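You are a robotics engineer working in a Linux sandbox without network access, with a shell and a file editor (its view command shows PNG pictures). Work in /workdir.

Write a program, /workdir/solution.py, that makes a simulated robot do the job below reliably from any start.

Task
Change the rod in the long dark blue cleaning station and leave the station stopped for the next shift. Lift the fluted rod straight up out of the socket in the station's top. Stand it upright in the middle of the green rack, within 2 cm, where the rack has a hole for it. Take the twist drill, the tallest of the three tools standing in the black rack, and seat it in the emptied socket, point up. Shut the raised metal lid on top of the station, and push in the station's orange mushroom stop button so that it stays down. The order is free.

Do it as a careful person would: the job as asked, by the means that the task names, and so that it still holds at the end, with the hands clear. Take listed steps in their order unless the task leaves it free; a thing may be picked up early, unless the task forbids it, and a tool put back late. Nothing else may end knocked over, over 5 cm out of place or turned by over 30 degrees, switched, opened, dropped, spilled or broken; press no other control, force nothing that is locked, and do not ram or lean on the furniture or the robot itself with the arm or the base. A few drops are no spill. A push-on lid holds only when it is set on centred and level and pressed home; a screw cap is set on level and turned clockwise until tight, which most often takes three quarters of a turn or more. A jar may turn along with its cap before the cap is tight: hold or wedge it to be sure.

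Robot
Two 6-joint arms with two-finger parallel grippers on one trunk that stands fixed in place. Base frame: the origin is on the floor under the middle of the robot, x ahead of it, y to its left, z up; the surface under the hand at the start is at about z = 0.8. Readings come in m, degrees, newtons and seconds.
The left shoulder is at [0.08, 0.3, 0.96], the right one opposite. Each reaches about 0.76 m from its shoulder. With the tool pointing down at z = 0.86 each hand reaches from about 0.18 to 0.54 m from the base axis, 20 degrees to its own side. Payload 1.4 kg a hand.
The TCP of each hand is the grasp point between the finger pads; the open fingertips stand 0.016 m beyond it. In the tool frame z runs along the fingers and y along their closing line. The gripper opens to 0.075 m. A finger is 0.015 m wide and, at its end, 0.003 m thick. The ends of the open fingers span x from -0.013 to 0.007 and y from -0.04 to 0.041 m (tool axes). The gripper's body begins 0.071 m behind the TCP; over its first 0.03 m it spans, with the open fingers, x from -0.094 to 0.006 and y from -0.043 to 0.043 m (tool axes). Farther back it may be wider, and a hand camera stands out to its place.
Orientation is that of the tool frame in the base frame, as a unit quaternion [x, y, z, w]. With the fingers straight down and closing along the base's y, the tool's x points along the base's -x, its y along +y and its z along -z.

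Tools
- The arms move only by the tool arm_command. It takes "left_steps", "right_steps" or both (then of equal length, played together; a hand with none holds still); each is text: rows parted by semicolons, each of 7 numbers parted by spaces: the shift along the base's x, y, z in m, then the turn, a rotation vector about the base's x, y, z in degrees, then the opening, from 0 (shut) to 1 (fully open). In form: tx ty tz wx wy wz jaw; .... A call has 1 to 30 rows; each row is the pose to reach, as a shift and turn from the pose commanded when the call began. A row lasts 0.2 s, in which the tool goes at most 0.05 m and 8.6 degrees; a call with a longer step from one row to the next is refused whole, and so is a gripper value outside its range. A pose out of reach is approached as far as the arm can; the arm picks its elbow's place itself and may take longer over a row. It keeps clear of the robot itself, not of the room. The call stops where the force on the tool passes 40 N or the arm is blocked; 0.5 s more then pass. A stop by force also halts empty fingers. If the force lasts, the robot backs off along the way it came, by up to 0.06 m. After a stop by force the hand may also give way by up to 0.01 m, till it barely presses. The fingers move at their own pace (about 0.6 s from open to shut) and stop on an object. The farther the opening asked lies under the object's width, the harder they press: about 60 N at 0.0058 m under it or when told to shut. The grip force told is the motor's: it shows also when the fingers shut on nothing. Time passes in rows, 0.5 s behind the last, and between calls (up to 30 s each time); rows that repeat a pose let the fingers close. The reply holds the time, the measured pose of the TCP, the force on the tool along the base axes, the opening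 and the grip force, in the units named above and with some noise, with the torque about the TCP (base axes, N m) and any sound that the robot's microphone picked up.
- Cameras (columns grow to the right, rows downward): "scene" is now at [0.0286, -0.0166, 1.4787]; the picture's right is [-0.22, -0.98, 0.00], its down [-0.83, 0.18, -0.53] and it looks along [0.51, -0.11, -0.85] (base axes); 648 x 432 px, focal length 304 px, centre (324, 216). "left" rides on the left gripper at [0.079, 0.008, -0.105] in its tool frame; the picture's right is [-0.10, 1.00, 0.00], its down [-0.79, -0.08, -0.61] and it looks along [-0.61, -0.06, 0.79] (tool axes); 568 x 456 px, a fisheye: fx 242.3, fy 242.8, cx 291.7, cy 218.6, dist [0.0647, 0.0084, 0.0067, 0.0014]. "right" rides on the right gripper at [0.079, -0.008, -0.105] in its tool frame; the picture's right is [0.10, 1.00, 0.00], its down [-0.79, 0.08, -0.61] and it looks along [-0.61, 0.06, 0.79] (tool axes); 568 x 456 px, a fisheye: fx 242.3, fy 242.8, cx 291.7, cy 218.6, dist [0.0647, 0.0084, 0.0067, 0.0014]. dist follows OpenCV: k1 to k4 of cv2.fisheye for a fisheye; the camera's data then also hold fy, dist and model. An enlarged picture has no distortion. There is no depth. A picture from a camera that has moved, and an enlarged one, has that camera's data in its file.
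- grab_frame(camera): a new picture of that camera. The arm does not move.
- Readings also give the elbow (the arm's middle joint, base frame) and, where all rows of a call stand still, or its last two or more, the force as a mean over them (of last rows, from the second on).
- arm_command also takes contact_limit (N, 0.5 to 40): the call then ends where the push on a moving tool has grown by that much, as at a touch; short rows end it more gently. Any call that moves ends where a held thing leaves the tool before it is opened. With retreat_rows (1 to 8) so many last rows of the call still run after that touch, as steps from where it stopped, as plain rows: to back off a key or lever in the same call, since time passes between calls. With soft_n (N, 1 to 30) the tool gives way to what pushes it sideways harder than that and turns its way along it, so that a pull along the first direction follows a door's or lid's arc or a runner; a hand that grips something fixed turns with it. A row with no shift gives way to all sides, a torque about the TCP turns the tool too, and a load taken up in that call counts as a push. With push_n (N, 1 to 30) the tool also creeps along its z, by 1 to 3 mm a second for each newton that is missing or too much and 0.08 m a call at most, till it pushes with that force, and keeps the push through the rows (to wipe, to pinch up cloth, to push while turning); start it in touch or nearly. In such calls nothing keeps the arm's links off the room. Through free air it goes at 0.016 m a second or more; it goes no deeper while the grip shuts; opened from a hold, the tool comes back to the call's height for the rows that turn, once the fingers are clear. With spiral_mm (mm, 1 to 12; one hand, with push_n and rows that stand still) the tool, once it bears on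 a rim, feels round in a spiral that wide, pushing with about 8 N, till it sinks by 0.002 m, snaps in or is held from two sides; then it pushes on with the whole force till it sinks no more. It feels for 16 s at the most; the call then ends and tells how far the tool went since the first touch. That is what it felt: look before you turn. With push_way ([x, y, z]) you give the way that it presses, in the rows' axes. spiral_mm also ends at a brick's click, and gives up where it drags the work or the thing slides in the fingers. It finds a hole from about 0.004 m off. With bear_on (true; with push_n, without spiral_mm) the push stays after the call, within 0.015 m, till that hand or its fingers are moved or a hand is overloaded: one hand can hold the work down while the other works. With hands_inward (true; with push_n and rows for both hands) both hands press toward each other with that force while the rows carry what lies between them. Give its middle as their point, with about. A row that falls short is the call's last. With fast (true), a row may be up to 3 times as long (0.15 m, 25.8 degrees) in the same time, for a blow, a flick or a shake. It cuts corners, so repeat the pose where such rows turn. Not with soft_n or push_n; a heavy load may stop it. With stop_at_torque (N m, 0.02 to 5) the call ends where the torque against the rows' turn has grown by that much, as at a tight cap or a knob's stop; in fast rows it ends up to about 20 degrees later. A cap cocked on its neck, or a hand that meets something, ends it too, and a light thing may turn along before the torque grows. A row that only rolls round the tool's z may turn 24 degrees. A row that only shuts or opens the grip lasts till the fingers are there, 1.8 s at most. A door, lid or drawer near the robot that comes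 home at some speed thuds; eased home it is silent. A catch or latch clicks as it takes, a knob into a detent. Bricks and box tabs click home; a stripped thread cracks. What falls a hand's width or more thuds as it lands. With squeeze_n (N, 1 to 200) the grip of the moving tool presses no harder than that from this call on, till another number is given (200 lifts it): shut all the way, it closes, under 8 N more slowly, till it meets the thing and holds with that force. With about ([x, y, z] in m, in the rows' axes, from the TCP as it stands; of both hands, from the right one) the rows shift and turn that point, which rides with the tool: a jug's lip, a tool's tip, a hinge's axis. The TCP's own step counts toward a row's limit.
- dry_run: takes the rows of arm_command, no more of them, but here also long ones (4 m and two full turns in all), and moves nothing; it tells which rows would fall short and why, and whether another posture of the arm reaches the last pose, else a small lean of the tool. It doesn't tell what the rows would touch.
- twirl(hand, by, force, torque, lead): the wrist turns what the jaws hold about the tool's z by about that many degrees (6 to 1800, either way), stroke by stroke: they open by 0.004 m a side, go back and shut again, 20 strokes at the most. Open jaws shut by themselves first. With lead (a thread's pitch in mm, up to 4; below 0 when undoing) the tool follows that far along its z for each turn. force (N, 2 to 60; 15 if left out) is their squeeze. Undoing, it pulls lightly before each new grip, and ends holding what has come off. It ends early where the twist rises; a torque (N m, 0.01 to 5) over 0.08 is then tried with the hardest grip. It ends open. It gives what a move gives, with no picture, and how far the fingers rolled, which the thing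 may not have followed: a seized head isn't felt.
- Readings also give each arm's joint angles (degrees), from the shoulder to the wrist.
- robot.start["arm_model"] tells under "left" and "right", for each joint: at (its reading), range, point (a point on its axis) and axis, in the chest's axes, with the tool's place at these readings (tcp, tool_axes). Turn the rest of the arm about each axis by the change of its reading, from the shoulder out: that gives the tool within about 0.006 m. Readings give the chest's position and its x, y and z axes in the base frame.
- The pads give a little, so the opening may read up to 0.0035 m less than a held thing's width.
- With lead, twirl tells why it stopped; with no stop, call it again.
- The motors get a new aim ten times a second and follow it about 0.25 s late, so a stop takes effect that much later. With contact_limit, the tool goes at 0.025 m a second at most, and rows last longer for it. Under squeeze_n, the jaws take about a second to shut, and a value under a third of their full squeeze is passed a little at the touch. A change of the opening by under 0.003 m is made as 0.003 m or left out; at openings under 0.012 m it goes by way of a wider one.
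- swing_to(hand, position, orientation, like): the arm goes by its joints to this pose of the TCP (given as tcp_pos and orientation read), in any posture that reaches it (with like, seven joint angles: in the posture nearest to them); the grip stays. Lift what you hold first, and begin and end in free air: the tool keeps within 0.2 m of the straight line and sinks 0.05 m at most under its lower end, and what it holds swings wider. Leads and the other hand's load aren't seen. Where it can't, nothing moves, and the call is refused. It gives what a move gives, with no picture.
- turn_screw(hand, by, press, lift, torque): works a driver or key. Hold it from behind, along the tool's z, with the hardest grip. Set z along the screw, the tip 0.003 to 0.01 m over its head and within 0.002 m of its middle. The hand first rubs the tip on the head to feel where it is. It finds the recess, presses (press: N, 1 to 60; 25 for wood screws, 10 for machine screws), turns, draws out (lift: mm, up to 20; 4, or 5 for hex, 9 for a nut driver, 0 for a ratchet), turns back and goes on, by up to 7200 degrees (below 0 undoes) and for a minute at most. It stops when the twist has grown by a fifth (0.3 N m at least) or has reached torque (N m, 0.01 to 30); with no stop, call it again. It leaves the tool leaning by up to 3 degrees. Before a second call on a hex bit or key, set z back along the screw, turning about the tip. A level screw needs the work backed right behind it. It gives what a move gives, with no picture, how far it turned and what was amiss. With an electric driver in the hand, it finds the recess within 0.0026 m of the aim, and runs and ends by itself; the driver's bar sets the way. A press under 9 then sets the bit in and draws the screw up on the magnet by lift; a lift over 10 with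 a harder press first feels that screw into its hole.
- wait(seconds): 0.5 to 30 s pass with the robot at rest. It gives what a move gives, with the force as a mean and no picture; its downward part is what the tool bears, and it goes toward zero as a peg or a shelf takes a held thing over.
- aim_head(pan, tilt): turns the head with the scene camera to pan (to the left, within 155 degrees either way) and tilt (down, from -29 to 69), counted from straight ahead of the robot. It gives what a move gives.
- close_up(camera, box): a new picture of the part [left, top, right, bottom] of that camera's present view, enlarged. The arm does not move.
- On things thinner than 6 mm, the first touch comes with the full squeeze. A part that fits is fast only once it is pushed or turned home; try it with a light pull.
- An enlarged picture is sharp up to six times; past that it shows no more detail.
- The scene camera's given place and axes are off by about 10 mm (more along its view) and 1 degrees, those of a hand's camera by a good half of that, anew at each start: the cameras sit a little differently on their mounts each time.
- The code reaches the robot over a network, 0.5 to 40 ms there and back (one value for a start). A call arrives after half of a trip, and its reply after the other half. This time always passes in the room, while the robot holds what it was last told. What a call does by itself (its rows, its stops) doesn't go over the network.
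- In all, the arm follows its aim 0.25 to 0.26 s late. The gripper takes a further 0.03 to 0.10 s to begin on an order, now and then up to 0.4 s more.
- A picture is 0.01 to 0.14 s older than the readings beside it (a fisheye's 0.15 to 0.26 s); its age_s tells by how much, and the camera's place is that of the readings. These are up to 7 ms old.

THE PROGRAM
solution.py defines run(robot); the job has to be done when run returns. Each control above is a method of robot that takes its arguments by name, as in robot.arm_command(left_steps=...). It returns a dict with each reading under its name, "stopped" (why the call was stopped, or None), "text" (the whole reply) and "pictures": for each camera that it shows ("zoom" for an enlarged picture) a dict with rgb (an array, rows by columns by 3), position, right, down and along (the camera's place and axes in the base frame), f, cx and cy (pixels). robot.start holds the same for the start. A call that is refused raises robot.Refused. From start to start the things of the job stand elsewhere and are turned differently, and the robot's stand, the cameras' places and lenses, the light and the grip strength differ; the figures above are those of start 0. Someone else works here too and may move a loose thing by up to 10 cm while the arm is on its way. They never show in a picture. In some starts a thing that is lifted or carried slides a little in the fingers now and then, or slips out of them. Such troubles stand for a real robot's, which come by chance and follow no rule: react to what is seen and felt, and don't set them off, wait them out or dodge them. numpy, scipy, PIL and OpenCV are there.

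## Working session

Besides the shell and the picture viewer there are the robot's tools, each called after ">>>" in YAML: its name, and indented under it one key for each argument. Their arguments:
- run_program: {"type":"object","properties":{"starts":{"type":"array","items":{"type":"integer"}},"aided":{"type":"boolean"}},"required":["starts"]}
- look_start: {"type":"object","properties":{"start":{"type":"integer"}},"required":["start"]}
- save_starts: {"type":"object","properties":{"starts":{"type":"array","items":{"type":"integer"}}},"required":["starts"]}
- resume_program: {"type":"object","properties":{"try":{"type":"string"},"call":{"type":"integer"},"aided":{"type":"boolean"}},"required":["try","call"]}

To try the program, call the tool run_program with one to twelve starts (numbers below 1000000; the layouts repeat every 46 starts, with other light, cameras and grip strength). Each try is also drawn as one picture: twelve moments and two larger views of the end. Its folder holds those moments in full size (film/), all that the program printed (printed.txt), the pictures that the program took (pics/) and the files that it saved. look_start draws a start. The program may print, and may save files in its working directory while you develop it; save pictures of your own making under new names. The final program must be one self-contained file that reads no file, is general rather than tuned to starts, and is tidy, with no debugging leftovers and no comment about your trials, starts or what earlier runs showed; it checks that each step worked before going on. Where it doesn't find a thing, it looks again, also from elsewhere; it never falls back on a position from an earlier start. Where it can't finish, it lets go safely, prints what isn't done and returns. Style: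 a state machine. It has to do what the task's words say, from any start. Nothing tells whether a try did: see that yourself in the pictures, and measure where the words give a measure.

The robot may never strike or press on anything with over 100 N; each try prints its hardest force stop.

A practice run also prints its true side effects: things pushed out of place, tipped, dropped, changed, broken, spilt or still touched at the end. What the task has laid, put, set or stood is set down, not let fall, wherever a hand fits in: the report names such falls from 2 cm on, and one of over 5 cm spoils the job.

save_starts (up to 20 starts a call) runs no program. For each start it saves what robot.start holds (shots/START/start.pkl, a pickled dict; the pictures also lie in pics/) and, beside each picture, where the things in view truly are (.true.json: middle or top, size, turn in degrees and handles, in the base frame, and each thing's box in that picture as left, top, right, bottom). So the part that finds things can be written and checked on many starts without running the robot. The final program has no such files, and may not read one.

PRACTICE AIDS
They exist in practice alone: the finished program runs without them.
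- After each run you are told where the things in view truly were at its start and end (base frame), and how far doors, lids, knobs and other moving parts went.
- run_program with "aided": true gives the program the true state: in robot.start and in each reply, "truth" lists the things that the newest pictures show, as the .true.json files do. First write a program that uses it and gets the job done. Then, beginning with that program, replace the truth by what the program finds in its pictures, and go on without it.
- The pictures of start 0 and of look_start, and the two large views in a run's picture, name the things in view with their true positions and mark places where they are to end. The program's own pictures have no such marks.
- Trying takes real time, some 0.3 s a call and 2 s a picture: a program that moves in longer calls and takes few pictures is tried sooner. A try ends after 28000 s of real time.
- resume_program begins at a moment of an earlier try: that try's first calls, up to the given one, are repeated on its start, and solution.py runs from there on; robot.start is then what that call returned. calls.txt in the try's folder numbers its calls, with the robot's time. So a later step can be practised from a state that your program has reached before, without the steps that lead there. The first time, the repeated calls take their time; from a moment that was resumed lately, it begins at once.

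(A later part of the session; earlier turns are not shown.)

```bash
cd /workdir; cat src/p5_job.py
```

```text
class Job:
    """The state machine. Each state is a method that checks its own work and gives the next state."""

    def __init__(self, robot):
        self.rig = Rig(robot)
        self.arms = [Arm(self.rig, 'left'), Arm(self.rig, 'right')]
        self.worker = None
        self.green, self.black, self.socket = Rack('green rack', 3, True), Rack('black rack', 4, False), Socket()
        self.button = None
        self.rod, self.drill = Piece('rod', 0.1), Piece('drill', 0.089)
        self.piece, self.held = None, None
        self.before, self.ways, self.fluted = None, [], 0.0
        self.sought, self.missed = [], []
        self.agenda = [self.begin, self.survey, self.press_button, self.inspect, self.shut_lid,
                       self.choose_rod, self.choose_drill, self.finish]
        self.done, self.failures, self.steps = set(), collections.Counter(), 0

    # ---- getting about ----

    def nearer(self, point):
        return self.arms[int(point[1] < 0)]

    def blocks(self, but=None):
        """What the hands must keep clear of, but for the tool in one hole."""
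        found = [block(Frame([0, 0, 0]), [0, -2, 0], [2, 2, TABLE + 0.016]),
                 block(Frame([0, 0, 0]), [-1, -0.45, 0], [0.17, 0.45, 0.89]),
                 block(self.button, [-0.025, -0.05, 0], [0.15, 0.05, CAP_HEIGHT])]
        if 'lid' not in self.done:
            found.append(block(self.socket.frame, [-0.02, -0.07, 0], [0.065, -0.02, 0.145]))
        for holder in (self.green, self.black, self.socket):
            found.append(block(holder.frame, [*holder.low, -0.1], [*holder.high, 0]))
            found += [block(Hole(holder, index).mouth(), [-ROD_RADIUS, -ROD_RADIUS, 0], [ROD_RADIUS, ROD_RADIUS, height])
                      for index, height in holder.tools.items()
                      if Hole(holder, index) != but]
        return found

    def ground(self, point):
        """The height of the surface under a point."""
        for holder in (self.socket, self.green, self.black):
            local = holder.frame.local(point)[:2]
            if (holder.low < local).all() and (local < holder.high).all():
                return holder.frame(np.r_[local, 0])[2]
        return (self.green.frame.origin[2] + self.black.frame.origin[2]) / 2 + TABLE - RACK_TOP

    def balls(self, arm):
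        """The balls that cover a hand and what it holds."""
        if not self.held or arm is not self.worker:
            return HAND_BALLS
        return np.vstack([HAND_BALLS, np.c_[self.held(np.linspace(0, self.piece.length * UP, 6)), np.full(6, 0.008)]])

    def travel(self, arm, goal):
        """Takes an arm to these joint angles over the things on the bench, by the shortest way that is clear."""
        if not arm.aim_known:
            arm.anchor(arm.aim)
        if is_parked(arm):
            arm.swing(folded(goal[0]))
        start, blocks, balls = arm.joints(), self.blocks(), self.balls(arm)

        def gap(stops):
            return min(clearance(arm.tool(a + (b - a) * part), blocks, balls)
                       for a, b in zip([start] + stops, stops) for part in np.linspace(0, 1, 16))

        enough = min(0.035, *(clearance(arm.tool(q), blocks, balls) - 0.002 for q in (start, goal)))
        ways = [[goal]] + [[raised(start, by), raised(goal, by), goal] for by in (12, 25)]
        arm.swing(*max(ways, key=lambda stops: min(gap(stops), enough)))

    def park(self, arm):
        if not is_parked(arm):
            self.travel(arm, folded(arm.joints()[0]))
            arm.swing(parked(arm.side))

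    def view_from(self, arm, point, stands):
        """Goes to the first stand (heading, pitch, way back, height) that the arm reaches with ease."""
        for heading, pitch, back, height in stands:
            tool = Frame(point - back * level(heading) + height * UP, facing(heading, pitch))
            if arm.leeway(tool) > 4:
                return self.travel(arm, arm.reach(tool))
        raise Trouble(f'the {arm.name} hand cannot get a view of {np.round(point, 2)}')

    def withdraw(self):
        """Lifts each hand that is near something straight off it."""
        for arm in self.arms:
            for _ in range(8):
                if not self.button or clearance(arm.tool(), self.blocks(), self.balls(arm)) > 0.025:
                    break
                with contextlib.suppress(Trouble):
                    arm.line(arm.lifted(0.015), step=0.004)

    # ---- looking ----

    def search(self, rack):
        """Finds a rack with the head, sweeping the bench."""
        for tilt_by, x in ((0, 0.36), (6, 0.45), (-6, 0.28)):
            for y in sorted((0.0, 0.3, -0.3, 0.6, -0.6), key=lambda y: abs(y - rack.frame.origin[1])):
                near = Frame([x, y, RACK_TOP], rack.frame.axes)
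                view = self.rig.head(np.degrees(np.arctan2(y, x)), min(62 - 25 * abs(y) + tilt_by, 68))
                view = self.rig.picture('scene', view.box(near(circle(16) * 0.24), 120))
                frame = rack.find(view, near, 0.26, 0.15, FROM_HEAD)
                if frame:
                    view = self.rig.picture('scene', self.rig.picture('scene').box(frame(rack.holes * 2.4), 110))
                    frame = rack.refine(view, frame, (0.004, 0.004, 0.01), FROM_HEAD)
                if frame:
                    rack.frame, rack.overview = frame, (view, frame)
                    return
        raise Trouble(f'the {rack.name} was not found')

    def sight_rack(self, rack):
        """Looks at a rack from above with the hand's camera. Gives the picture and the rack's frame in it."""
        arm = self.worker
        for attempt, back in enumerate((0.03, 0.1, 0.03, 0.06)):
            if attempt == 2:
                self.park(arm)
                self.search(rack)
            middle = rack.frame.origin
            heading = bearing(arm.side, middle) + (0, 20, -20)[self.failures.total() % 3]
            self.view_from(arm, middle, [(heading, pitch, back + more, 0.145 + back / 2) for pitch, more in (
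                (62, 0.01), (70, 0), (80, 0), (90, 0), (52, 0.05), (44, 0.09), (36, 0.15))])
            frame = rack.find(arm.look(), rack.frame, 0.19, 0.4, LOOSE)
            if frame:
                view = arm.look(frame(rack.holes * 1.5) + np.array([0, 0.08])[:, None, None] * UP)
                frame = rack.refine(view, frame, (0.003, 0.003, 0.006), LOOSE, whole=True)
            if frame:
                print('DBG sighted', rack.name, np.round(1000 * (frame.origin - rack.frame.origin)))
                rack.frame = frame
                return view, frame
        raise Trouble(f'the {rack.name} is not where it was seen')

    def sight_station(self, arm, near, finder, size):
        """Finds the socket's ring or the button's disc with the hand's camera."""
        heading = bearing(arm.side, near.origin)
        for aside, height in ((0.035, 0.14), (-0.035, 0.12), (0.0, 0.16)):
            self.view_from(arm, near.origin + arm.side * aside * level(heading + 90),
                           [(heading, pitch, back, height) for back in (0.11, 0.14, 0.17) for pitch in (35, 28)])
            first = finder(arm.look(near(circle(8) * 0.1)), near, 0.08, LOOSE)
            frame = first and finder(arm.look(first(circle(8) * size)), first, 0.01, LOOSE)
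            if frame and np.linalg.norm(frame.origin - first.origin) < 0.009:
                return frame
        raise Trouble('a part of the station is not where it was expected')

    def scan(self):
        """Looks at the whole bench with the head, with both arms out of the way."""
        for arm in self.arms:
            self.park(arm)
        middle = Frame([0.59, self.socket.frame.origin[1] - 0.1, TABLE]) if self.before is None else self.before.frame
        wide = self.rig.head(np.degrees(np.arctan2(middle.origin[1], 0.55)), 52)
        corners = np.array([[x, y, 0] for x in (-0.21, 0.21) for y in (-0.19, 0.19)])
        tiles = [wide.box(middle(corners + [x, y, 0]), 100) for x in (-0.2, 0.2) for y in (-0.36, 0, 0.36)]
        return Scan([self.rig.picture('scene', box) for box in tiles], middle, (0.4, 0.54))

    def sight(self, holder):
        if holder is self.socket:
            holder.frame = self.sight_station(self.worker, self.button * Frame(BUTTON_TO_SOCKET), holder.find, 0.03)
        else:
            self.sight_rack(holder)

    def track(self, holder, must=True):
        """Follows the socket or a rack from close by. Gives the picture, or None if it was not made out."""
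        near = holder.frame
        around = near(holder.holes[:, None] + circle(8) * 0.022)
        view = self.worker.look(np.vstack([*around, near(0.02 * UP)]))
        for reach in ((0.004, 0.007, 0.003), (0.014, 0.012, 0.012), (0.028, 0.02, 0.028))[:2 + must]:
            frame = holder.refine(view, near, reach, TIGHT if holder is self.socket else LOOSE)
            if frame:
                holder.frame = frame
                return view
        if must:
            raise Trouble(f'the {holder.name} was lost from view')
        return None

    # ---- handling rods ----

    def holding(self):
        return 0.005 < self.worker.width() < 0.013

    def check_hold(self):
        if not self.holding():
            raise Trouble('the fingers hold nothing')

    def plan_grasp(self, hole):
        """The heading and the grasp for the piece in a hole, such that it can be set into its goal as well."""
        arm, piece, blocks, plans = self.worker, self.piece, self.blocks(hole), []
        for pitch, ahead in itertools.product(np.arange(25, 12, -2.5), (0.0, 0.005)):
            held = grasp(piece.length, pitch, ahead)
            (here, heading), (there, _) = (h.best_heading(arm, held, blocks) for h in (hole, piece.goal))
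            plans.append((min(here, there, 8) + 0.1 * pitch - 300 * ahead, heading, held))
        _, heading, held = max(plans, key=lambda plan: plan[0])
        print('DBG plan', np.round([p[0] for p in plans], 1), round(heading - bearing(arm.side, hole.mouth().origin)))
        return heading, held

    def take(self, hole):
        """Lifts the piece straight out of a hole."""
        arm, depth = self.worker, hole.holder.depth
        arm.grip(hole.holder.opening)
        for _ in range(2):
            heading, held = self.plan_grasp(hole)
            self.travel(arm, arm.reach(hole.hover(arm, held, heading, 0.055)))
            over = max(0.016, self.piece.length - depth + 0.018 - held.local(np.zeros(3))[2])
            arm.arrive(hole.lookout(arm, held, heading, over, over - 0.014))
            self.track(hole.holder)
            if arm.leeway(hole.pose(held, heading, 0.006)) > 4:
                break
        arm.line(hole.pose(held, heading, 0.0), step=0.008)
        arm.steer(held, hole.mouth(heading) * Frame(-0.008 * UP))
        self.track(hole.holder, must=False)
        bottom = hole.mouth(heading) * Frame(-depth * UP)
        for gain in GAINS:
            arm.steer(held, bottom, gain)
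            foot = bottom.inverse() * arm.tool() * held
            print('DBG pick', np.round(1000 * foot.origin, 1), np.round(np.degrees(foot.up[:2]), 1))
            if np.abs(foot.origin / [0.0025, 0.002, 0.003]).max() < 1 and np.abs(foot.up[:2]).max() < 0.035:
                break
        arm.grip(0.0)
        if not self.holding():
            arm.grip(hole.holder.opening)
            raise Trouble(f'the fingers missed the {self.piece.name}')
        found = arm.tool().inverse() * bottom
        self.held = Frame(found.origin * [1, 0, 1], align(held.up, unit(found.up * [1, 0, 1])) @ held.axes)
        print('DBG held', arm.width(), np.round(1000 * found.origin, 1), np.round(found.up, 3))
        hole.holder.tools.pop(hole.index, None)
        arm.bear(ROD_WEIGHT)
        for _ in range(6):
            height = self.foot(hole, heading).origin[2]
            print('DBG lift', np.round(1000 * self.foot(hole, heading).origin, 1))
            if height > 0.003:
                break
            arm.line(arm.tool().shifted(min(0.008 - height, 0.012) * hole.mouth().up), step=0.004)
        arm.line(hole.hover(arm, self.held, heading, 0.06))
        self.check_hold()

    def foot(self, hole, heading):
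        """The frame of the held rod's foot, as seen from a hole's mouth."""
        return hole.mouth(heading).inverse() * self.worker.tool() * self.held

    def look_at_foot(self, slides):
        """A close picture of where the held rod's foot may be, with the camera's place in the tool frame."""
        arm = self.worker
        view = arm.look((arm.tool() * self.held)(np.outer([-max(slides) - 0.012, 0.018 - min(slides)], UP)))
        return view.carried(arm.tool().inverse())

    def measure_held(self, views, slides, swing):
        """Tells how the rod now sits in the fingers, trying how far it may have slid. Its foot may have swung so far."""
        feet = [Silhouette(views, self.held, -slide - 0.011, -slide + 0.016).foot() for slide in slides]
        feet = [(score - 30 * np.linalg.norm(place), place) for score, place in feet
                if score and np.linalg.norm(place[:2]) < swing]
        print('DBG slid', [(round(s, 2), np.round(1000 * p, 1).tolist()) for s, p in feet])
        if feet:
            _, place = max(feet, key=lambda foot: foot[0])
            up = unit(self.held.local(np.zeros(3))[2] * UP - place)
            self.held = self.held * Frame(place, align(UP, up))
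        return bool(feet)

    def come_over(self, hole):
        """Brings the held rod over a hole and measures how it has slid in the fingers. Gives the heading."""
        arm = self.worker
        for measured in range(3):
            planned = self.held
            score, heading = hole.best_heading(arm, planned, self.blocks())
            print('DBG put', round(score, 1), round(heading - bearing(arm.side, hole.mouth().origin)))
            if measured and score < -8:
                raise Trouble(f'the {hole.holder.name} is out of reach with this grasp')
            self.travel(arm, arm.reach(hole.hover(arm, planned, heading, 0.065) * Frame([0, 0.014, 0])))
            views = [self.look_at_foot(SLIDES)]
            for height, aside in ((0.055, -0.014), (0.045, 0.0)):
                arm.line(hole.hover(arm, planned, heading, height) * Frame([0, aside, 0]), step=0.012)
                views.append(self.look_at_foot(SLIDES))
            self.measure_held(views, SLIDES, 0.03)
            arm.arrive(hole.lookout(arm, self.held, heading, 0.022, 0.012), step=0.01)
            self.check_hold()
            self.track(hole.holder)
            if (self.measure_held([self.look_at_foot(SLIDES)], SLIDES, 0.014)
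                    and self.held.up @ planned.up > np.cos(0.07) and score > -8):
                break
            arm.line(arm.lifted(0.03))
        return heading

    def find_mouth(self, hole, heading, aim):
        """Steers the held rod's foot to just over a place in a hole's mouth and lowers it. Tells whether it went in."""
        arm = self.worker
        for step, gain in enumerate(GAINS):
< truncated lines 280-436 >
...""
        arm, setter, length, blocks = self.worker, self.nearer(self.socket.frame.origin), self.piece.length, self.blocks()
        room = self.before.room(self.socket.frame([*self.socket.low, 0])[0] - 0.02)
        final, plans = grasp(length, 16, shallow(16)), []
        spots = np.argwhere(room[::24, ::24] > 0.04) * 24
        for spot, heading in itertools.product(spots, range(0, 360, 20)):
            cells = spot + np.outer([-0.5, 0.5], level(heading)[:2]) * length / Scan.cell
            free = ndimage.map_coordinates(room, cells.T, order=0).min()
            middle = self.before.places[tuple(spot)] + self.head_error()
            middle[2] = self.ground(middle) + ROD_RADIUS
            ends = middle + np.outer([-0.5, 0.5], level(heading)) * length
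            if free < 0.032 or setter.leeway(lying(*ends) * final.inverse()) < -40:
                continue
            again = ease(setter, lying(*ends) * final.inverse(), blocks, 0.036)
            for rise in np.arange(-3, 4) * 0.015:
                tool = lying(*(ends + np.outer(np.maximum([rise, -rise], 0), UP))) * self.held.inverse()
                score = ease(arm, tool, blocks, 0.02)
                plans.append((score + 3 * min(score, 0) + again - 80 * abs(rise) + 100 * min(free, 0.08), tool))
        if not plans:
            raise Trouble('there is no room on the table')
        score, tool = max(plans, key=lambda plan: plan[0])
        print('DBG lay', round(score, 1), np.round((tool * self.held)([[0, 0, 0], [0, 0, length]]), 3).tolist(), np.round(np.degrees(solve(arm.side, tool)[0])))
        return tool

    def let_go(self):
        """Lowers the held piece onto what is under it, and opens the fingers."""
        arm = self.worker
        lowest = arm.tool()(np.vstack([self.held(np.outer([0, self.piece.length], UP)), TIP]))
        drop = min(point[2] - ROD_RADIUS - self.ground(point) for point in lowest)
        down = arm.tool().shifted(-drop * UP)
        arm.line(down.shifted(min(drop, 0.012) * UP), step=0.012)
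        arm.line(down.shifted(-0.006 * UP), step=0.004)
        arm.bear(0.0)
        arm.grip(0.016)
        self.held = None
        arm.grip(0.03)
        arm.line(arm.lifted(0.05), step=0.008)

    # ---- the states ----

    def next_part(self):
        self.failures.clear()
        self.steps = 0
        return self.agenda.pop(0)

    def begin(self):
        for arm in self.arms:
            arm.grip(FULL_OPENING)
            arm.swing(arm.joints() + np.radians([0, -12, -10, 5, 0, 0]))
            arm.anchor(np.radians([40 * arm.side, -20, 100, -15, 0, 0]))
            arm.find_camera()
            arm.swing(folded(0.7 * arm.side), parked(arm.side))
        return self.next_part

    def survey(self):
        for pan, tilt in ((0, 48), (-25, 45), (25, 45), (-50, 40), (0, 30)):
            view = self.rig.head(pan, tilt)
            button = find_button(view, Frame([0.7, 0, STATION_TOP]), (0.3, 0.8), FROM_HEAD)
            if button:
                break
        else:
            raise Trouble('the stop button was not found')
        place = view.meet(view.project(button.origin), Frame(STATION_TOP * UP)) + STATION_TOP * UP
        self.button = Frame(place, spin(2, station_turn(view, place)))
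        self.socket.frame = self.button * Frame(BUTTON_TO_SOCKET)
        self.socket.tools[0] = self.rod.length - self.socket.depth
        for rack, beside in ((self.green, 0.05), (self.black, -0.15)):
            rack.frame = Frame([0.35, self.socket.frame.origin[1] + beside, RACK_TOP])
        for rack in (self.green, self.black):
            self.search(rack)
        self.worker = self.nearer(self.socket.frame.origin)
        return self.next_part

    def press_button(self):
        arm = self.nearer(self.button.origin)
        arm.grip(0.0)
        disc = arm.learn(self.sight_station(arm, self.button, find_button, 0.065), STATION_TOP)
        heading = bearing(arm.side, disc.origin)

        def over(height):
            return Frame(disc(height * UP), facing(heading, pitch)) * Frame(-TIP)

        for pitch in (40, 35, 30, 25, 20, 15):
            if arm.leeway(over(0.06)) > 8:
                break
        arm.line(over(CAP_HEIGHT + 0.025))
        view = arm.look(disc(circle(8) * 0.06))
        disc = find_button(view, disc, 0.01, LOOSE) or disc
        print('DBG cap before', cap_height(view, disc), pitch)
        self.rig.sounds.clear()
        arm.line(over(CAP_HEIGHT - 0.002), step=0.006)
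        for force in range(4 + 3 * self.failures.total(), 21, 2):
            if arm.bear(-force, TIP, rows=4) or self.rig.heard('click'):
                break
        print('DBG force', force, self.rig.sounds, disc.local(arm.tool()(TIP)))
        arm.bear(0.0, rows=4)
        arm.swing(arm.reach(over(CAP_HEIGHT + 0.025)))
        view = arm.look(disc(circle(8) * 0.06))
        disc = find_button(view, disc, 0.01, LOOSE)
        down = self.rig.heard('click') or (disc and cap_height(view, disc) < CAP_HEIGHT - 0.7 * CAP_TRAVEL)
        print('DBG cap after', disc and cap_height(view, disc))
        arm.line(arm.tool().shifted(0.04 * UP - 0.1 * level(heading)))
        if not down:
            raise Trouble('the stop button did not stay down')
        self.done.add('button')
        if arm is not self.worker:
            self.park(arm)
        return self.next_part

    def inspect(self):
        """Tells what stands in the racks, and which tool is the drill."""
        if self.failures['inspect']:
            self.park(self.worker)
        for rack in (self.green, self.black):
            if self.failures['inspect']:
                self.search(rack)
            close = self.sight_rack(rack)
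            rack.measure_tools([rack.overview, close])
            rack.frame = self.worker.learn(rack.frame, RACK_TOP)
            print('DBG tools', rack.name, {k: round(float(v), 3) for k, v in rack.tools.items()})
        heights = sorted(self.black.tools.values())
        if len(heights) != 3 and self.failures['inspect'] < 2:
            raise Trouble('the three tools in the black rack were not told apart')
        if len(heights) < 2 or heights[-1] - heights[-2] < 0.007:
            raise Trouble('no tool in the black rack is plainly the tallest')
        self.drill.home = Hole(self.black, max(self.black.tools, key=self.black.tools.get))
        return self.next_part

    def shut_lid(self):
        arm = self.worker
        arm.grip(0.0)
        self.sight(self.socket)
        self.socket.frame = arm.learn(self.socket.frame, STATION_TOP)

        def at(x, y, z):
            """The fingertips at a place by the socket, or as near as the arm is long."""
            place = self.socket.frame([x, y, z])
            tool = Frame(place, facing(bearing(arm.side, place), 8)) * Frame(-TIP)
            return tool * Frame(min(arm.spare(tool) - 0.002, 0) * UP)

        arm.line(at(-0.09, -0.005, 0.085))
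        self.rig.sounds.clear()
        arm.line(at(-0.04, -0.005, 0.106))
        arm.line(at(-0.002, -0.012, 0.106), step=0.01)
        for y, z in ((-0.065, 0.1), (-0.095, 0.088), (-0.11, 0.08), (-0.12, 0.072), (-0.13, 0.066)):
            arm.line(at(-0.002, y, z), step=0.008)
            print('DBG lid', y, self.rig.sounds)
            if self.rig.heard('click'):
                break
        arm.line(at(-0.06, -0.06, 0.11))
        if not self.rig.heard('click'):
            raise Trouble('the lid did not fall shut')
        self.done.add('lid')
        return self.next_part

    def choose_rod(self):
        self.piece = self.rod
        self.rod.hole = self.rod.home = Hole(self.socket, 0)
        self.rod.goal = Hole(self.green, 4)
        self.before = self.scan()
        return self.take_piece

    def choose_drill(self):
        if 'rod' not in self.done or not self.drill.home:
            return self.next_part
        self.piece = self.drill
        self.drill.hole, self.drill.goal = self.drill.home, Hole(self.socket, 0)
        self.worker, self.before = self.nearer(self.socket.frame.origin), self.scan()
        self.sight(self.black)
        return self.take_piece

    def take_piece(self):
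        self.take(self.piece.hole)
        return self.set_piece

    def set_piece(self):
        goal = self.piece.goal
        if goal.holder is not self.socket or self.failures:
            self.sight(goal.holder)
        self.piece.hole = goal
        self.put(goal)
        return self.find_piece

    def put_back(self):
        """Returns the piece to where it came from, for a fresh grasp."""
        self.sight(self.piece.home.holder)
        self.piece.hole = self.piece.home
        self.put(self.piece.home)
        return self.find_piece

    def find_piece(self):
        """Looks whether the piece stands where it was last worked at, or in a hole nearby."""
        piece, last = self.piece, self.piece.hole
        holder = last.holder
        holder.tools[last.index] = piece.length - holder.depth
        self.sight(holder)
        del holder.tools[last.index]
        free = [Hole(holder, index) for index in range(len(holder.holes)) if index not in holder.tools]
        for hole in sorted(free, key=lambda hole: hole != last):
            if self.stands_in(hole):
                piece.hole, holder.tools[hole.index] = hole, piece.length - holder.depth
                if hole != piece.goal:
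                    return self.take_piece
                self.done.add(piece.name)
                return self.next_part
        return self.seek_piece

    def seek_piece(self):
        """Looks with the head where the piece has got to. What the head cannot see is left to a hand's camera."""
        self.worker = self.nearer(self.socket.frame.origin)
        scan, error = self.scan(), self.head_error()
        wide, eye = self.rig.picture('scene'), scan.eye + error
        leads = [(-0.1 * repeats(ends, self.sought), [(0.0, ends)], 0.0) for ends in self.hiding_places(eye)]
        for ends in scan.new_bars(self.before):
            ways = self.ways_to_lie(eye, ends - scan.eye)
            print('DBG new', np.round(ends, 3).tolist(), len(ways), self.is_standing_tool(eye, ends - scan.eye))
            if ways and not self.is_standing_tool(eye, ends - scan.eye):
                doubt, likeliest = ways[0]
                view = self.rig.picture('scene', wide.box(ends[:, None] + circle(8) * 0.03, 70))
                score, _, fluted = fit_bar(view.carried(Frame(error)), likeliest, 0.008)
                print('DBG ways', round(score, 3), round(fluted, 2), repeats(likeliest, self.sought), [(round(1000 * d), np.round(e, 3).tolist()) for d, e in ways[:2]])
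                leads.append((score - 4 * doubt - 0.04 * repeats(likeliest, self.sought), ways, fluted))
        score, self.ways, self.fluted = max(leads, key=lambda lead: lead[0])
        if score < -0.15:
            raise Trouble(f'the {self.piece.name} was not found on the bench')
        return self.fetch_piece

    def fetch_piece(self):
        """Picks the piece up from where it lies."""
        ways, fluted = self.ways, self.fluted
        self.sought.append(ways[0][1])
        plan = self.plan_fetch(ways[0][1][::1 if fluted > 0 else -1], self.arms)
        arm = self.worker = plan.arm
        for rise, reach in ((0.08, 0.04), (0.04, 0.02)):
            ends, more = self.sight_bar(plan, ways, rise, reach)
            ways, fluted = [(0.0, ends)], fluted + more / 2
            plan = self.plan_fetch(ends[::1 if fluted > 0 else -1], [arm])
        arm.grip(plan.opening)
        self.travel(arm, arm.reach(arm.drawn_in(plan.tool.shifted(0.04 * UP))))
        arm.arrive(arm.drawn_in(plan.tool.shifted(0.018 * UP)), step=0.008)
        arm.line(plan.tool.shifted(-0.01 * UP), step=0.004)
        for _ in range(2):
            print('DBG touch', np.round(1000 * (arm.tool().origin - plan.tool.origin), 1))
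            if arm.tool().origin[2] > plan.tool.origin[2] - 0.003:
                arm.lower(0.008)
        print('DBG touch', np.round(1000 * (arm.tool().origin - plan.tool.origin), 1))
        if arm.tool().origin[2] < plan.tool.origin[2] + 0.01:
            arm.shut_slowly()
        print('DBG pinch', arm.width(), np.round(1000 * (arm.tool().origin - plan.tool.origin), 1))
        if not self.holding():
            self.missed.append(ends)
            arm.swing(arm.reach(arm.lifted(0.02)))
            raise Trouble(f'the fingers missed the {self.piece.name}')
        self.held, arm.load, arm.bearer = plan.held, ROD_WEIGHT, np.zeros(3)
        self.sought, self.missed = [], []
        arm.swing(arm.reach(arm.lifted(0.015)))
        arm.line(arm.lifted(0.06), step=0.012)
        self.check_hold()
        return self.set_piece if plan.final else self.lay_piece

    def lay_piece(self):
        """Lays the piece on the table, for a fresh grasp."""
        arm = self.worker
        if self.failures['lay_piece'] < 2:
            tool = self.plan_lay()
            self.travel(arm, arm.reach(arm.drawn_in(tool.shifted(0.05 * UP))))
            arm.arrive(tool.shifted(0.025 * UP), step=0.01)
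        self.let_go()
        return self.seek_piece

    def finish(self):
        for arm in self.arms:
            self.park(arm)
        return None

    def after_trouble(self, state):
        """The state to go on with: the same once more, a way round the trouble, or the next part of the job."""
        self.failures[state.__name__] += 1
        if self.held and not self.holding():
            self.held, self.worker.load = None, 0.0
        self.withdraw()
        if state in (self.begin, self.survey, self.finish):
            return state if self.failures.total() < 3 else None
        if state in (self.press_button, self.inspect, self.shut_lid, self.choose_drill):
            return state if self.failures.total() < 4 else self.next_part
        if self.held and state in (self.take_piece, self.set_piece):
            return self.put_back if state == self.set_piece and self.failures['set_piece'] % 2 == 0 else self.set_piece
        if self.held:
            return self.lay_piece
        return self.seek_piece if state in (self.fetch_piece, self.lay_piece) else self.find_piece

    def step(self, state):
        """Runs a state and gives the next one. A part of the job that takes too many is given up."""
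        self.steps += 1
        if self.steps > (44 if self.held else 36):
            return self.next_part()
        try:
            return state()
        except Trouble as trouble:
            print(f'{state.__name__}: {trouble}')
            return self.after_trouble(state)


def run(robot):
    job = Job(robot)
    state = job.next_part
    while state:
        print('DBG state', state.__name__)
        state = job.step(state)
    for part, left in (('button', 'the stop button is not pressed'), ('lid', 'the lid is not shut'),
                       ('rod', 'the rod is not in the green rack'), ('drill', 'the drill is not in the socket')):
        if part not in job.done:
            print(f'Not done: {left}.')
```

```bash
cd /workdir; sed -n 278,440p src/p5_job.py
```

```text
        arm = self.worker
        for step, gain in enumerate(GAINS):
            mouth = hole.mouth(heading)
            descent = jacobian(arm.side, arm.joints(), mouth.origin)[:3] @ arm.dip() @ mouth.axes
            arm.steer(self.held, mouth * Frame(aim - (0.005 if step else 0.009) * descent), gain)
            self.check_hold()
            self.track(hole.holder)
            if not step:
                self.measure_held([self.look_at_foot(SLIDES[:2])], SLIDES[:2], 0.011)
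            foot = self.foot(hole, heading)
            height = foot.origin[2]
            off = foot.origin + max(height, 0) * descent - aim
            print('DBG seek', np.round(1000 * off[:2], 1), np.round(1000 * height, 1), np.round(np.degrees(foot.up[:2]), 1))
            if height < -0.0025 or (np.linalg.norm(off[:2]) < 0.001 and height < 0.01 and np.abs(foot.up[:2]).max() < 0.05):
                break
        above = arm.aim
        for push in (0.0035, 0.004, 0.006, 0.007):
            arm.lower(np.clip(height, 0, 0.012) + push, SWAY * (height < 0.0005))
            self.track(hole.holder, must=False)
            before, (*off, height) = height, self.foot(hole, heading).origin
            print('DBG down', np.round(1000 * self.foot(hole, heading).origin, 1))
            if height < -0.003:
                return True
            if (np.abs(off - aim[:2]) > [0.003, 0.0025]).any() or height > max(before - 0.001, 0.003):
                break
        arm.approach(above)
        return False

    def sink(self, hole, heading):
        """Takes the rod's foot down to the bottom of the hole that it is in."""
        arm, stalls, before = self.worker, 0, np.inf
        arm.lower(np.clip(self.foot(hole, heading).origin[2] + 0.009, 0, 0.005))
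        while True:
            left = hole.holder.depth + self.foot(hole, heading).origin[2]
            stalls, before = stalls + (left > before - 0.0015), left
            print('DBG seat', np.round(1000 * self.foot(hole, heading).origin, 1))
            if left < 0.002 or stalls > 1:
                break
            arm.line(arm.tool().shifted(-min(left, 0.005) * hole.mouth().up), step=0.004)
        arm.bear(-2.0)
        left = hole.holder.depth + self.foot(hole, heading).origin[2]
        print('DBG pushed', np.round(1000 * self.foot(hole, heading).origin, 1))
        arm.bear(0.0)
        if left > 0.009:
            raise Trouble(f'the {self.piece.name} does not go down in the {hole.holder.name}')

    def put(self, hole):
        """Sets the held piece down to the bottom of a hole, lets go and lifts the hand off it."""
        arm = self.worker
        arm.bear(ROD_WEIGHT, rows=1)
        heading = self.come_over(hole)
        if not any(self.find_mouth(hole, heading, np.array([beyond, 0, 0])) for beyond in AIMS):
            raise Trouble(f'the hole of the {hole.holder.name} was not found')
        self.sink(hole, heading)
        arm.grip(hole.holder.opening)
        held, self.held = self.held, None
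        hole.holder.tools[hole.index] = self.piece.length - hole.holder.depth
        arm.swing(arm.reach(arm.lifted(0.02)))
        arm.line(hole.hover(arm, held, heading, 0.055))

    def stands_in(self, hole):
        """Whether a rod stands in a hole. It is looked for where it would rise in front of the hole's far rim."""
        mouth = hole.mouth()
        view = self.worker.look(mouth([[0, 0, 0], [0, 0, 0.03]]))
        eye = mouth.local(view.camera.origin)
        low = BORE * eye[2] / np.hypot(*eye[:2])
        return low < 0.035 and Silhouette([view], mouth, low, low + 0.013).stands()

    # ---- picking up a rod that has fallen ----

    def head_error(self):
        """The shift from where the head sees the racks to where the working hand sees them."""
        return np.mean([rack.frame.origin - rack.overview[1].origin for rack in (self.green, self.black)], 0)

    def ways_to_lie(self, eye, rays):
        """The ends of the piece for each way in which it could lie or lean with them on two rays, the likeliest first."""
        ways = []
        floors = [self.ground(point) for point in (np.zeros(3), self.green.frame.origin, self.socket.frame.origin)]
        for floor, rise in itertools.product(floors, np.arange(-8, 9) * 0.12 * self.piece.length):
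            heights = floor + ROD_RADIUS + np.maximum([rise, -rise], 0)
            ends = eye + rays * ((heights - eye[2]) / rays[:, 2])[:, None]
            middle, length = ends.mean(0), np.linalg.norm(ends[1] - ends[0])
            rests = ends[heights.argmin()] if rise else middle
            unseen = self.piece.length + 0.003 - length
            doubt = abs(unseen) + 0.006 if rise else max(-unseen, min(unseen, 0.005 + unseen / 5))
            if abs(self.ground(rests) - floor) < 0.015 and self.ground(middle) < middle[2] + 0.004:
                ways.append((doubt, middle + (ends - middle) * self.piece.length / length))
        ways.sort(key=lambda way: way[0])
        return [way for way in ways if way[0] < ways[0][0] + 0.014][:6]

    def hiding_places(self, eye):
        """The ends of the piece if it lay along one of those sides of the racks that face away from an eye."""
        for rack, heading in itertools.product((self.green, self.black), range(0, 360, 90)):
            out = rack.frame.axes @ level(heading)
            if out @ (rack.frame.origin - eye) > 0.05:
                middle = rack.frame.origin + out * (abs(level(heading)[:2] @ rack.high) + 0.01)
                middle[2] = self.ground(middle) + ROD_RADIUS
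                yield middle + np.outer([-0.5, 0.5], np.cross(UP, out)) * self.piece.length

    def standing_tools(self):
        """Points along each of the tools that are known to stand in the holes."""
        return [Hole(holder, index).mouth()(np.linspace(0, height * UP, 12))
                for holder in (self.green, self.black, self.socket) for index, height in holder.tools.items()]

    def is_standing_tool(self, eye, rays):
        """Whether two rays both pass by one standing tool."""
        return any(np.linalg.norm(np.cross(axis[:, None] - eye, unit(rays)), axis=-1).min(0).max() < 0.014
                   for axis in self.standing_tools())

    def plan_fetch(self, ends, arms):
        """The best way to pick up the piece that lies from foot to tip."""
        length, blocks, setter = self.piece.length, self.blocks(), self.nearer(self.socket.frame.origin)
        slope = abs(ends[0, 2] - ends[1, 2]) / length
        widest = 15 + 150 * slope ** 4
        flip = Frame(length * UP, spin(0, np.pi))
        holds = [(pinch(pitch, shallow(pitch), height) * end, -abs(height / length - 0.5) * 4 + pitch / 40, False)
                 for pitch in (20, 0, -15, -30, -45, -55, -62, -70) for end in (Frame(np.zeros(3)), flip)
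                 for height in np.linspace(0.018, length - 0.018, 5)]
        for pitch in (25, 20, 16, 12.5) if slope < 0.08 and setter in arms else ():
            held = grasp(length, pitch, shallow(pitch))
            there = self.piece.goal.best_heading(setter, held, blocks)[0]
            holds += [(held, 5 + min(there, 8) / 2, True)] if there > -2 else []
        plans = []
        for held, worth, final in holds:
            grip = lying(*ends)(held.local(TIP)[2] * UP)
            for arm, askew, roll in itertools.product([setter] if final else arms, (0, 12, -12, 24, -24, 38, -38),
                                                      np.linspace(-widest, widest, 3 + 2 * int(5 * slope))):
                bar = lying(*(grip + (ends - grip) @ spin(2, np.radians(askew)).T))
                tool = bar * Frame(np.zeros(3), spin(2, np.radians(roll))) * held.inverse()
                opening = 0.036 + 0.03 * np.tan(np.radians(abs(askew)))
                score = ease(arm, tool, blocks, opening)
                score += 3 * min(score, 0) + worth - 3 * abs(roll) / widest - 4 * (arm is not setter)
                score -= abs(askew) / 8 / max(-tool.up[2], 0.2) ** 2
                plans.append(Fetch(score, arm, tool, held, opening, final and self.ground(grip) > grip[2] - 0.01))
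        plan = max(plans, key=lambda plan: plan.score)
        print('DBG fetch', round(plan.score, 1), plan.arm.name, plan.final, np.round(plan.tool.origin, 3), np.round(plan.held.origin * 1000),
              np.round(plan.held.up, 2), round(plan.opening, 3), np.round(np.degrees(solve(plan.arm.side, plan.tool)[0])))
        if plan.score < -40:
            raise Trouble(f'the {self.piece.name} lies out of reach')
        return plan

    def sight_bar(self, plan, ways, rise, reach):
        """Looks at the lying piece from over a planned grasp. Gives its ends, and how fluted the second one is."""
        arm = plan.arm
        rise = max(rise, rise + 0.04 + ways[0][1][:, 2].max() - plan.tool(HAND_BALLS[0, :3])[2])
        self.travel(arm, arm.reach(arm.drawn_in(plan.tool.shifted(rise * UP))))
        arm.grip(FULL_OPENING)
        view = arm.look(np.vstack([ends[:, None] + circle(8) * (reach + 0.01) for _, ends in ways]))
        view = view.without(np.reshape(self.standing_tools(), (-1, 3)), 0.009)
        fits = [(doubt, *fit_bar(view, ends, reach)) for doubt, ends in ways]
        print('DBG bars', [(round(1000 * d), round(float(s), 3), round(1000 * (e[1, 2] - e[0, 2])), round(float(f), 2)) for d, s, e, f in fits])
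        _, score, ends, fluted = max(fits, key=lambda fit: fit[1] - 3 * fit[0] - 0.02 * repeats(fit[2], self.missed))
        print('DBG bar', np.round(ends, 3).tolist())
        if score < 0.16:
            raise Trouble(f'the {self.piece.name} was not made out where it lies')
        return ends, fluted

    def plan_lay(self):
        """The tool's pose for laying the held piece on the bare table, such that it can then be taken by the right end."""
        arm, setter, length, blocks = self.worker, self.nearer(self.socket.frame.origin), self.piece.length, self.blocks()
        room = self.before.room(self.socket.frame([*self.socket.low, 0])[0] - 0.02)
        final, plans = grasp(length, 16, shallow(16)), []
        spots = np.argwhere(room[::24, ::24] > 0.04) * 24
```

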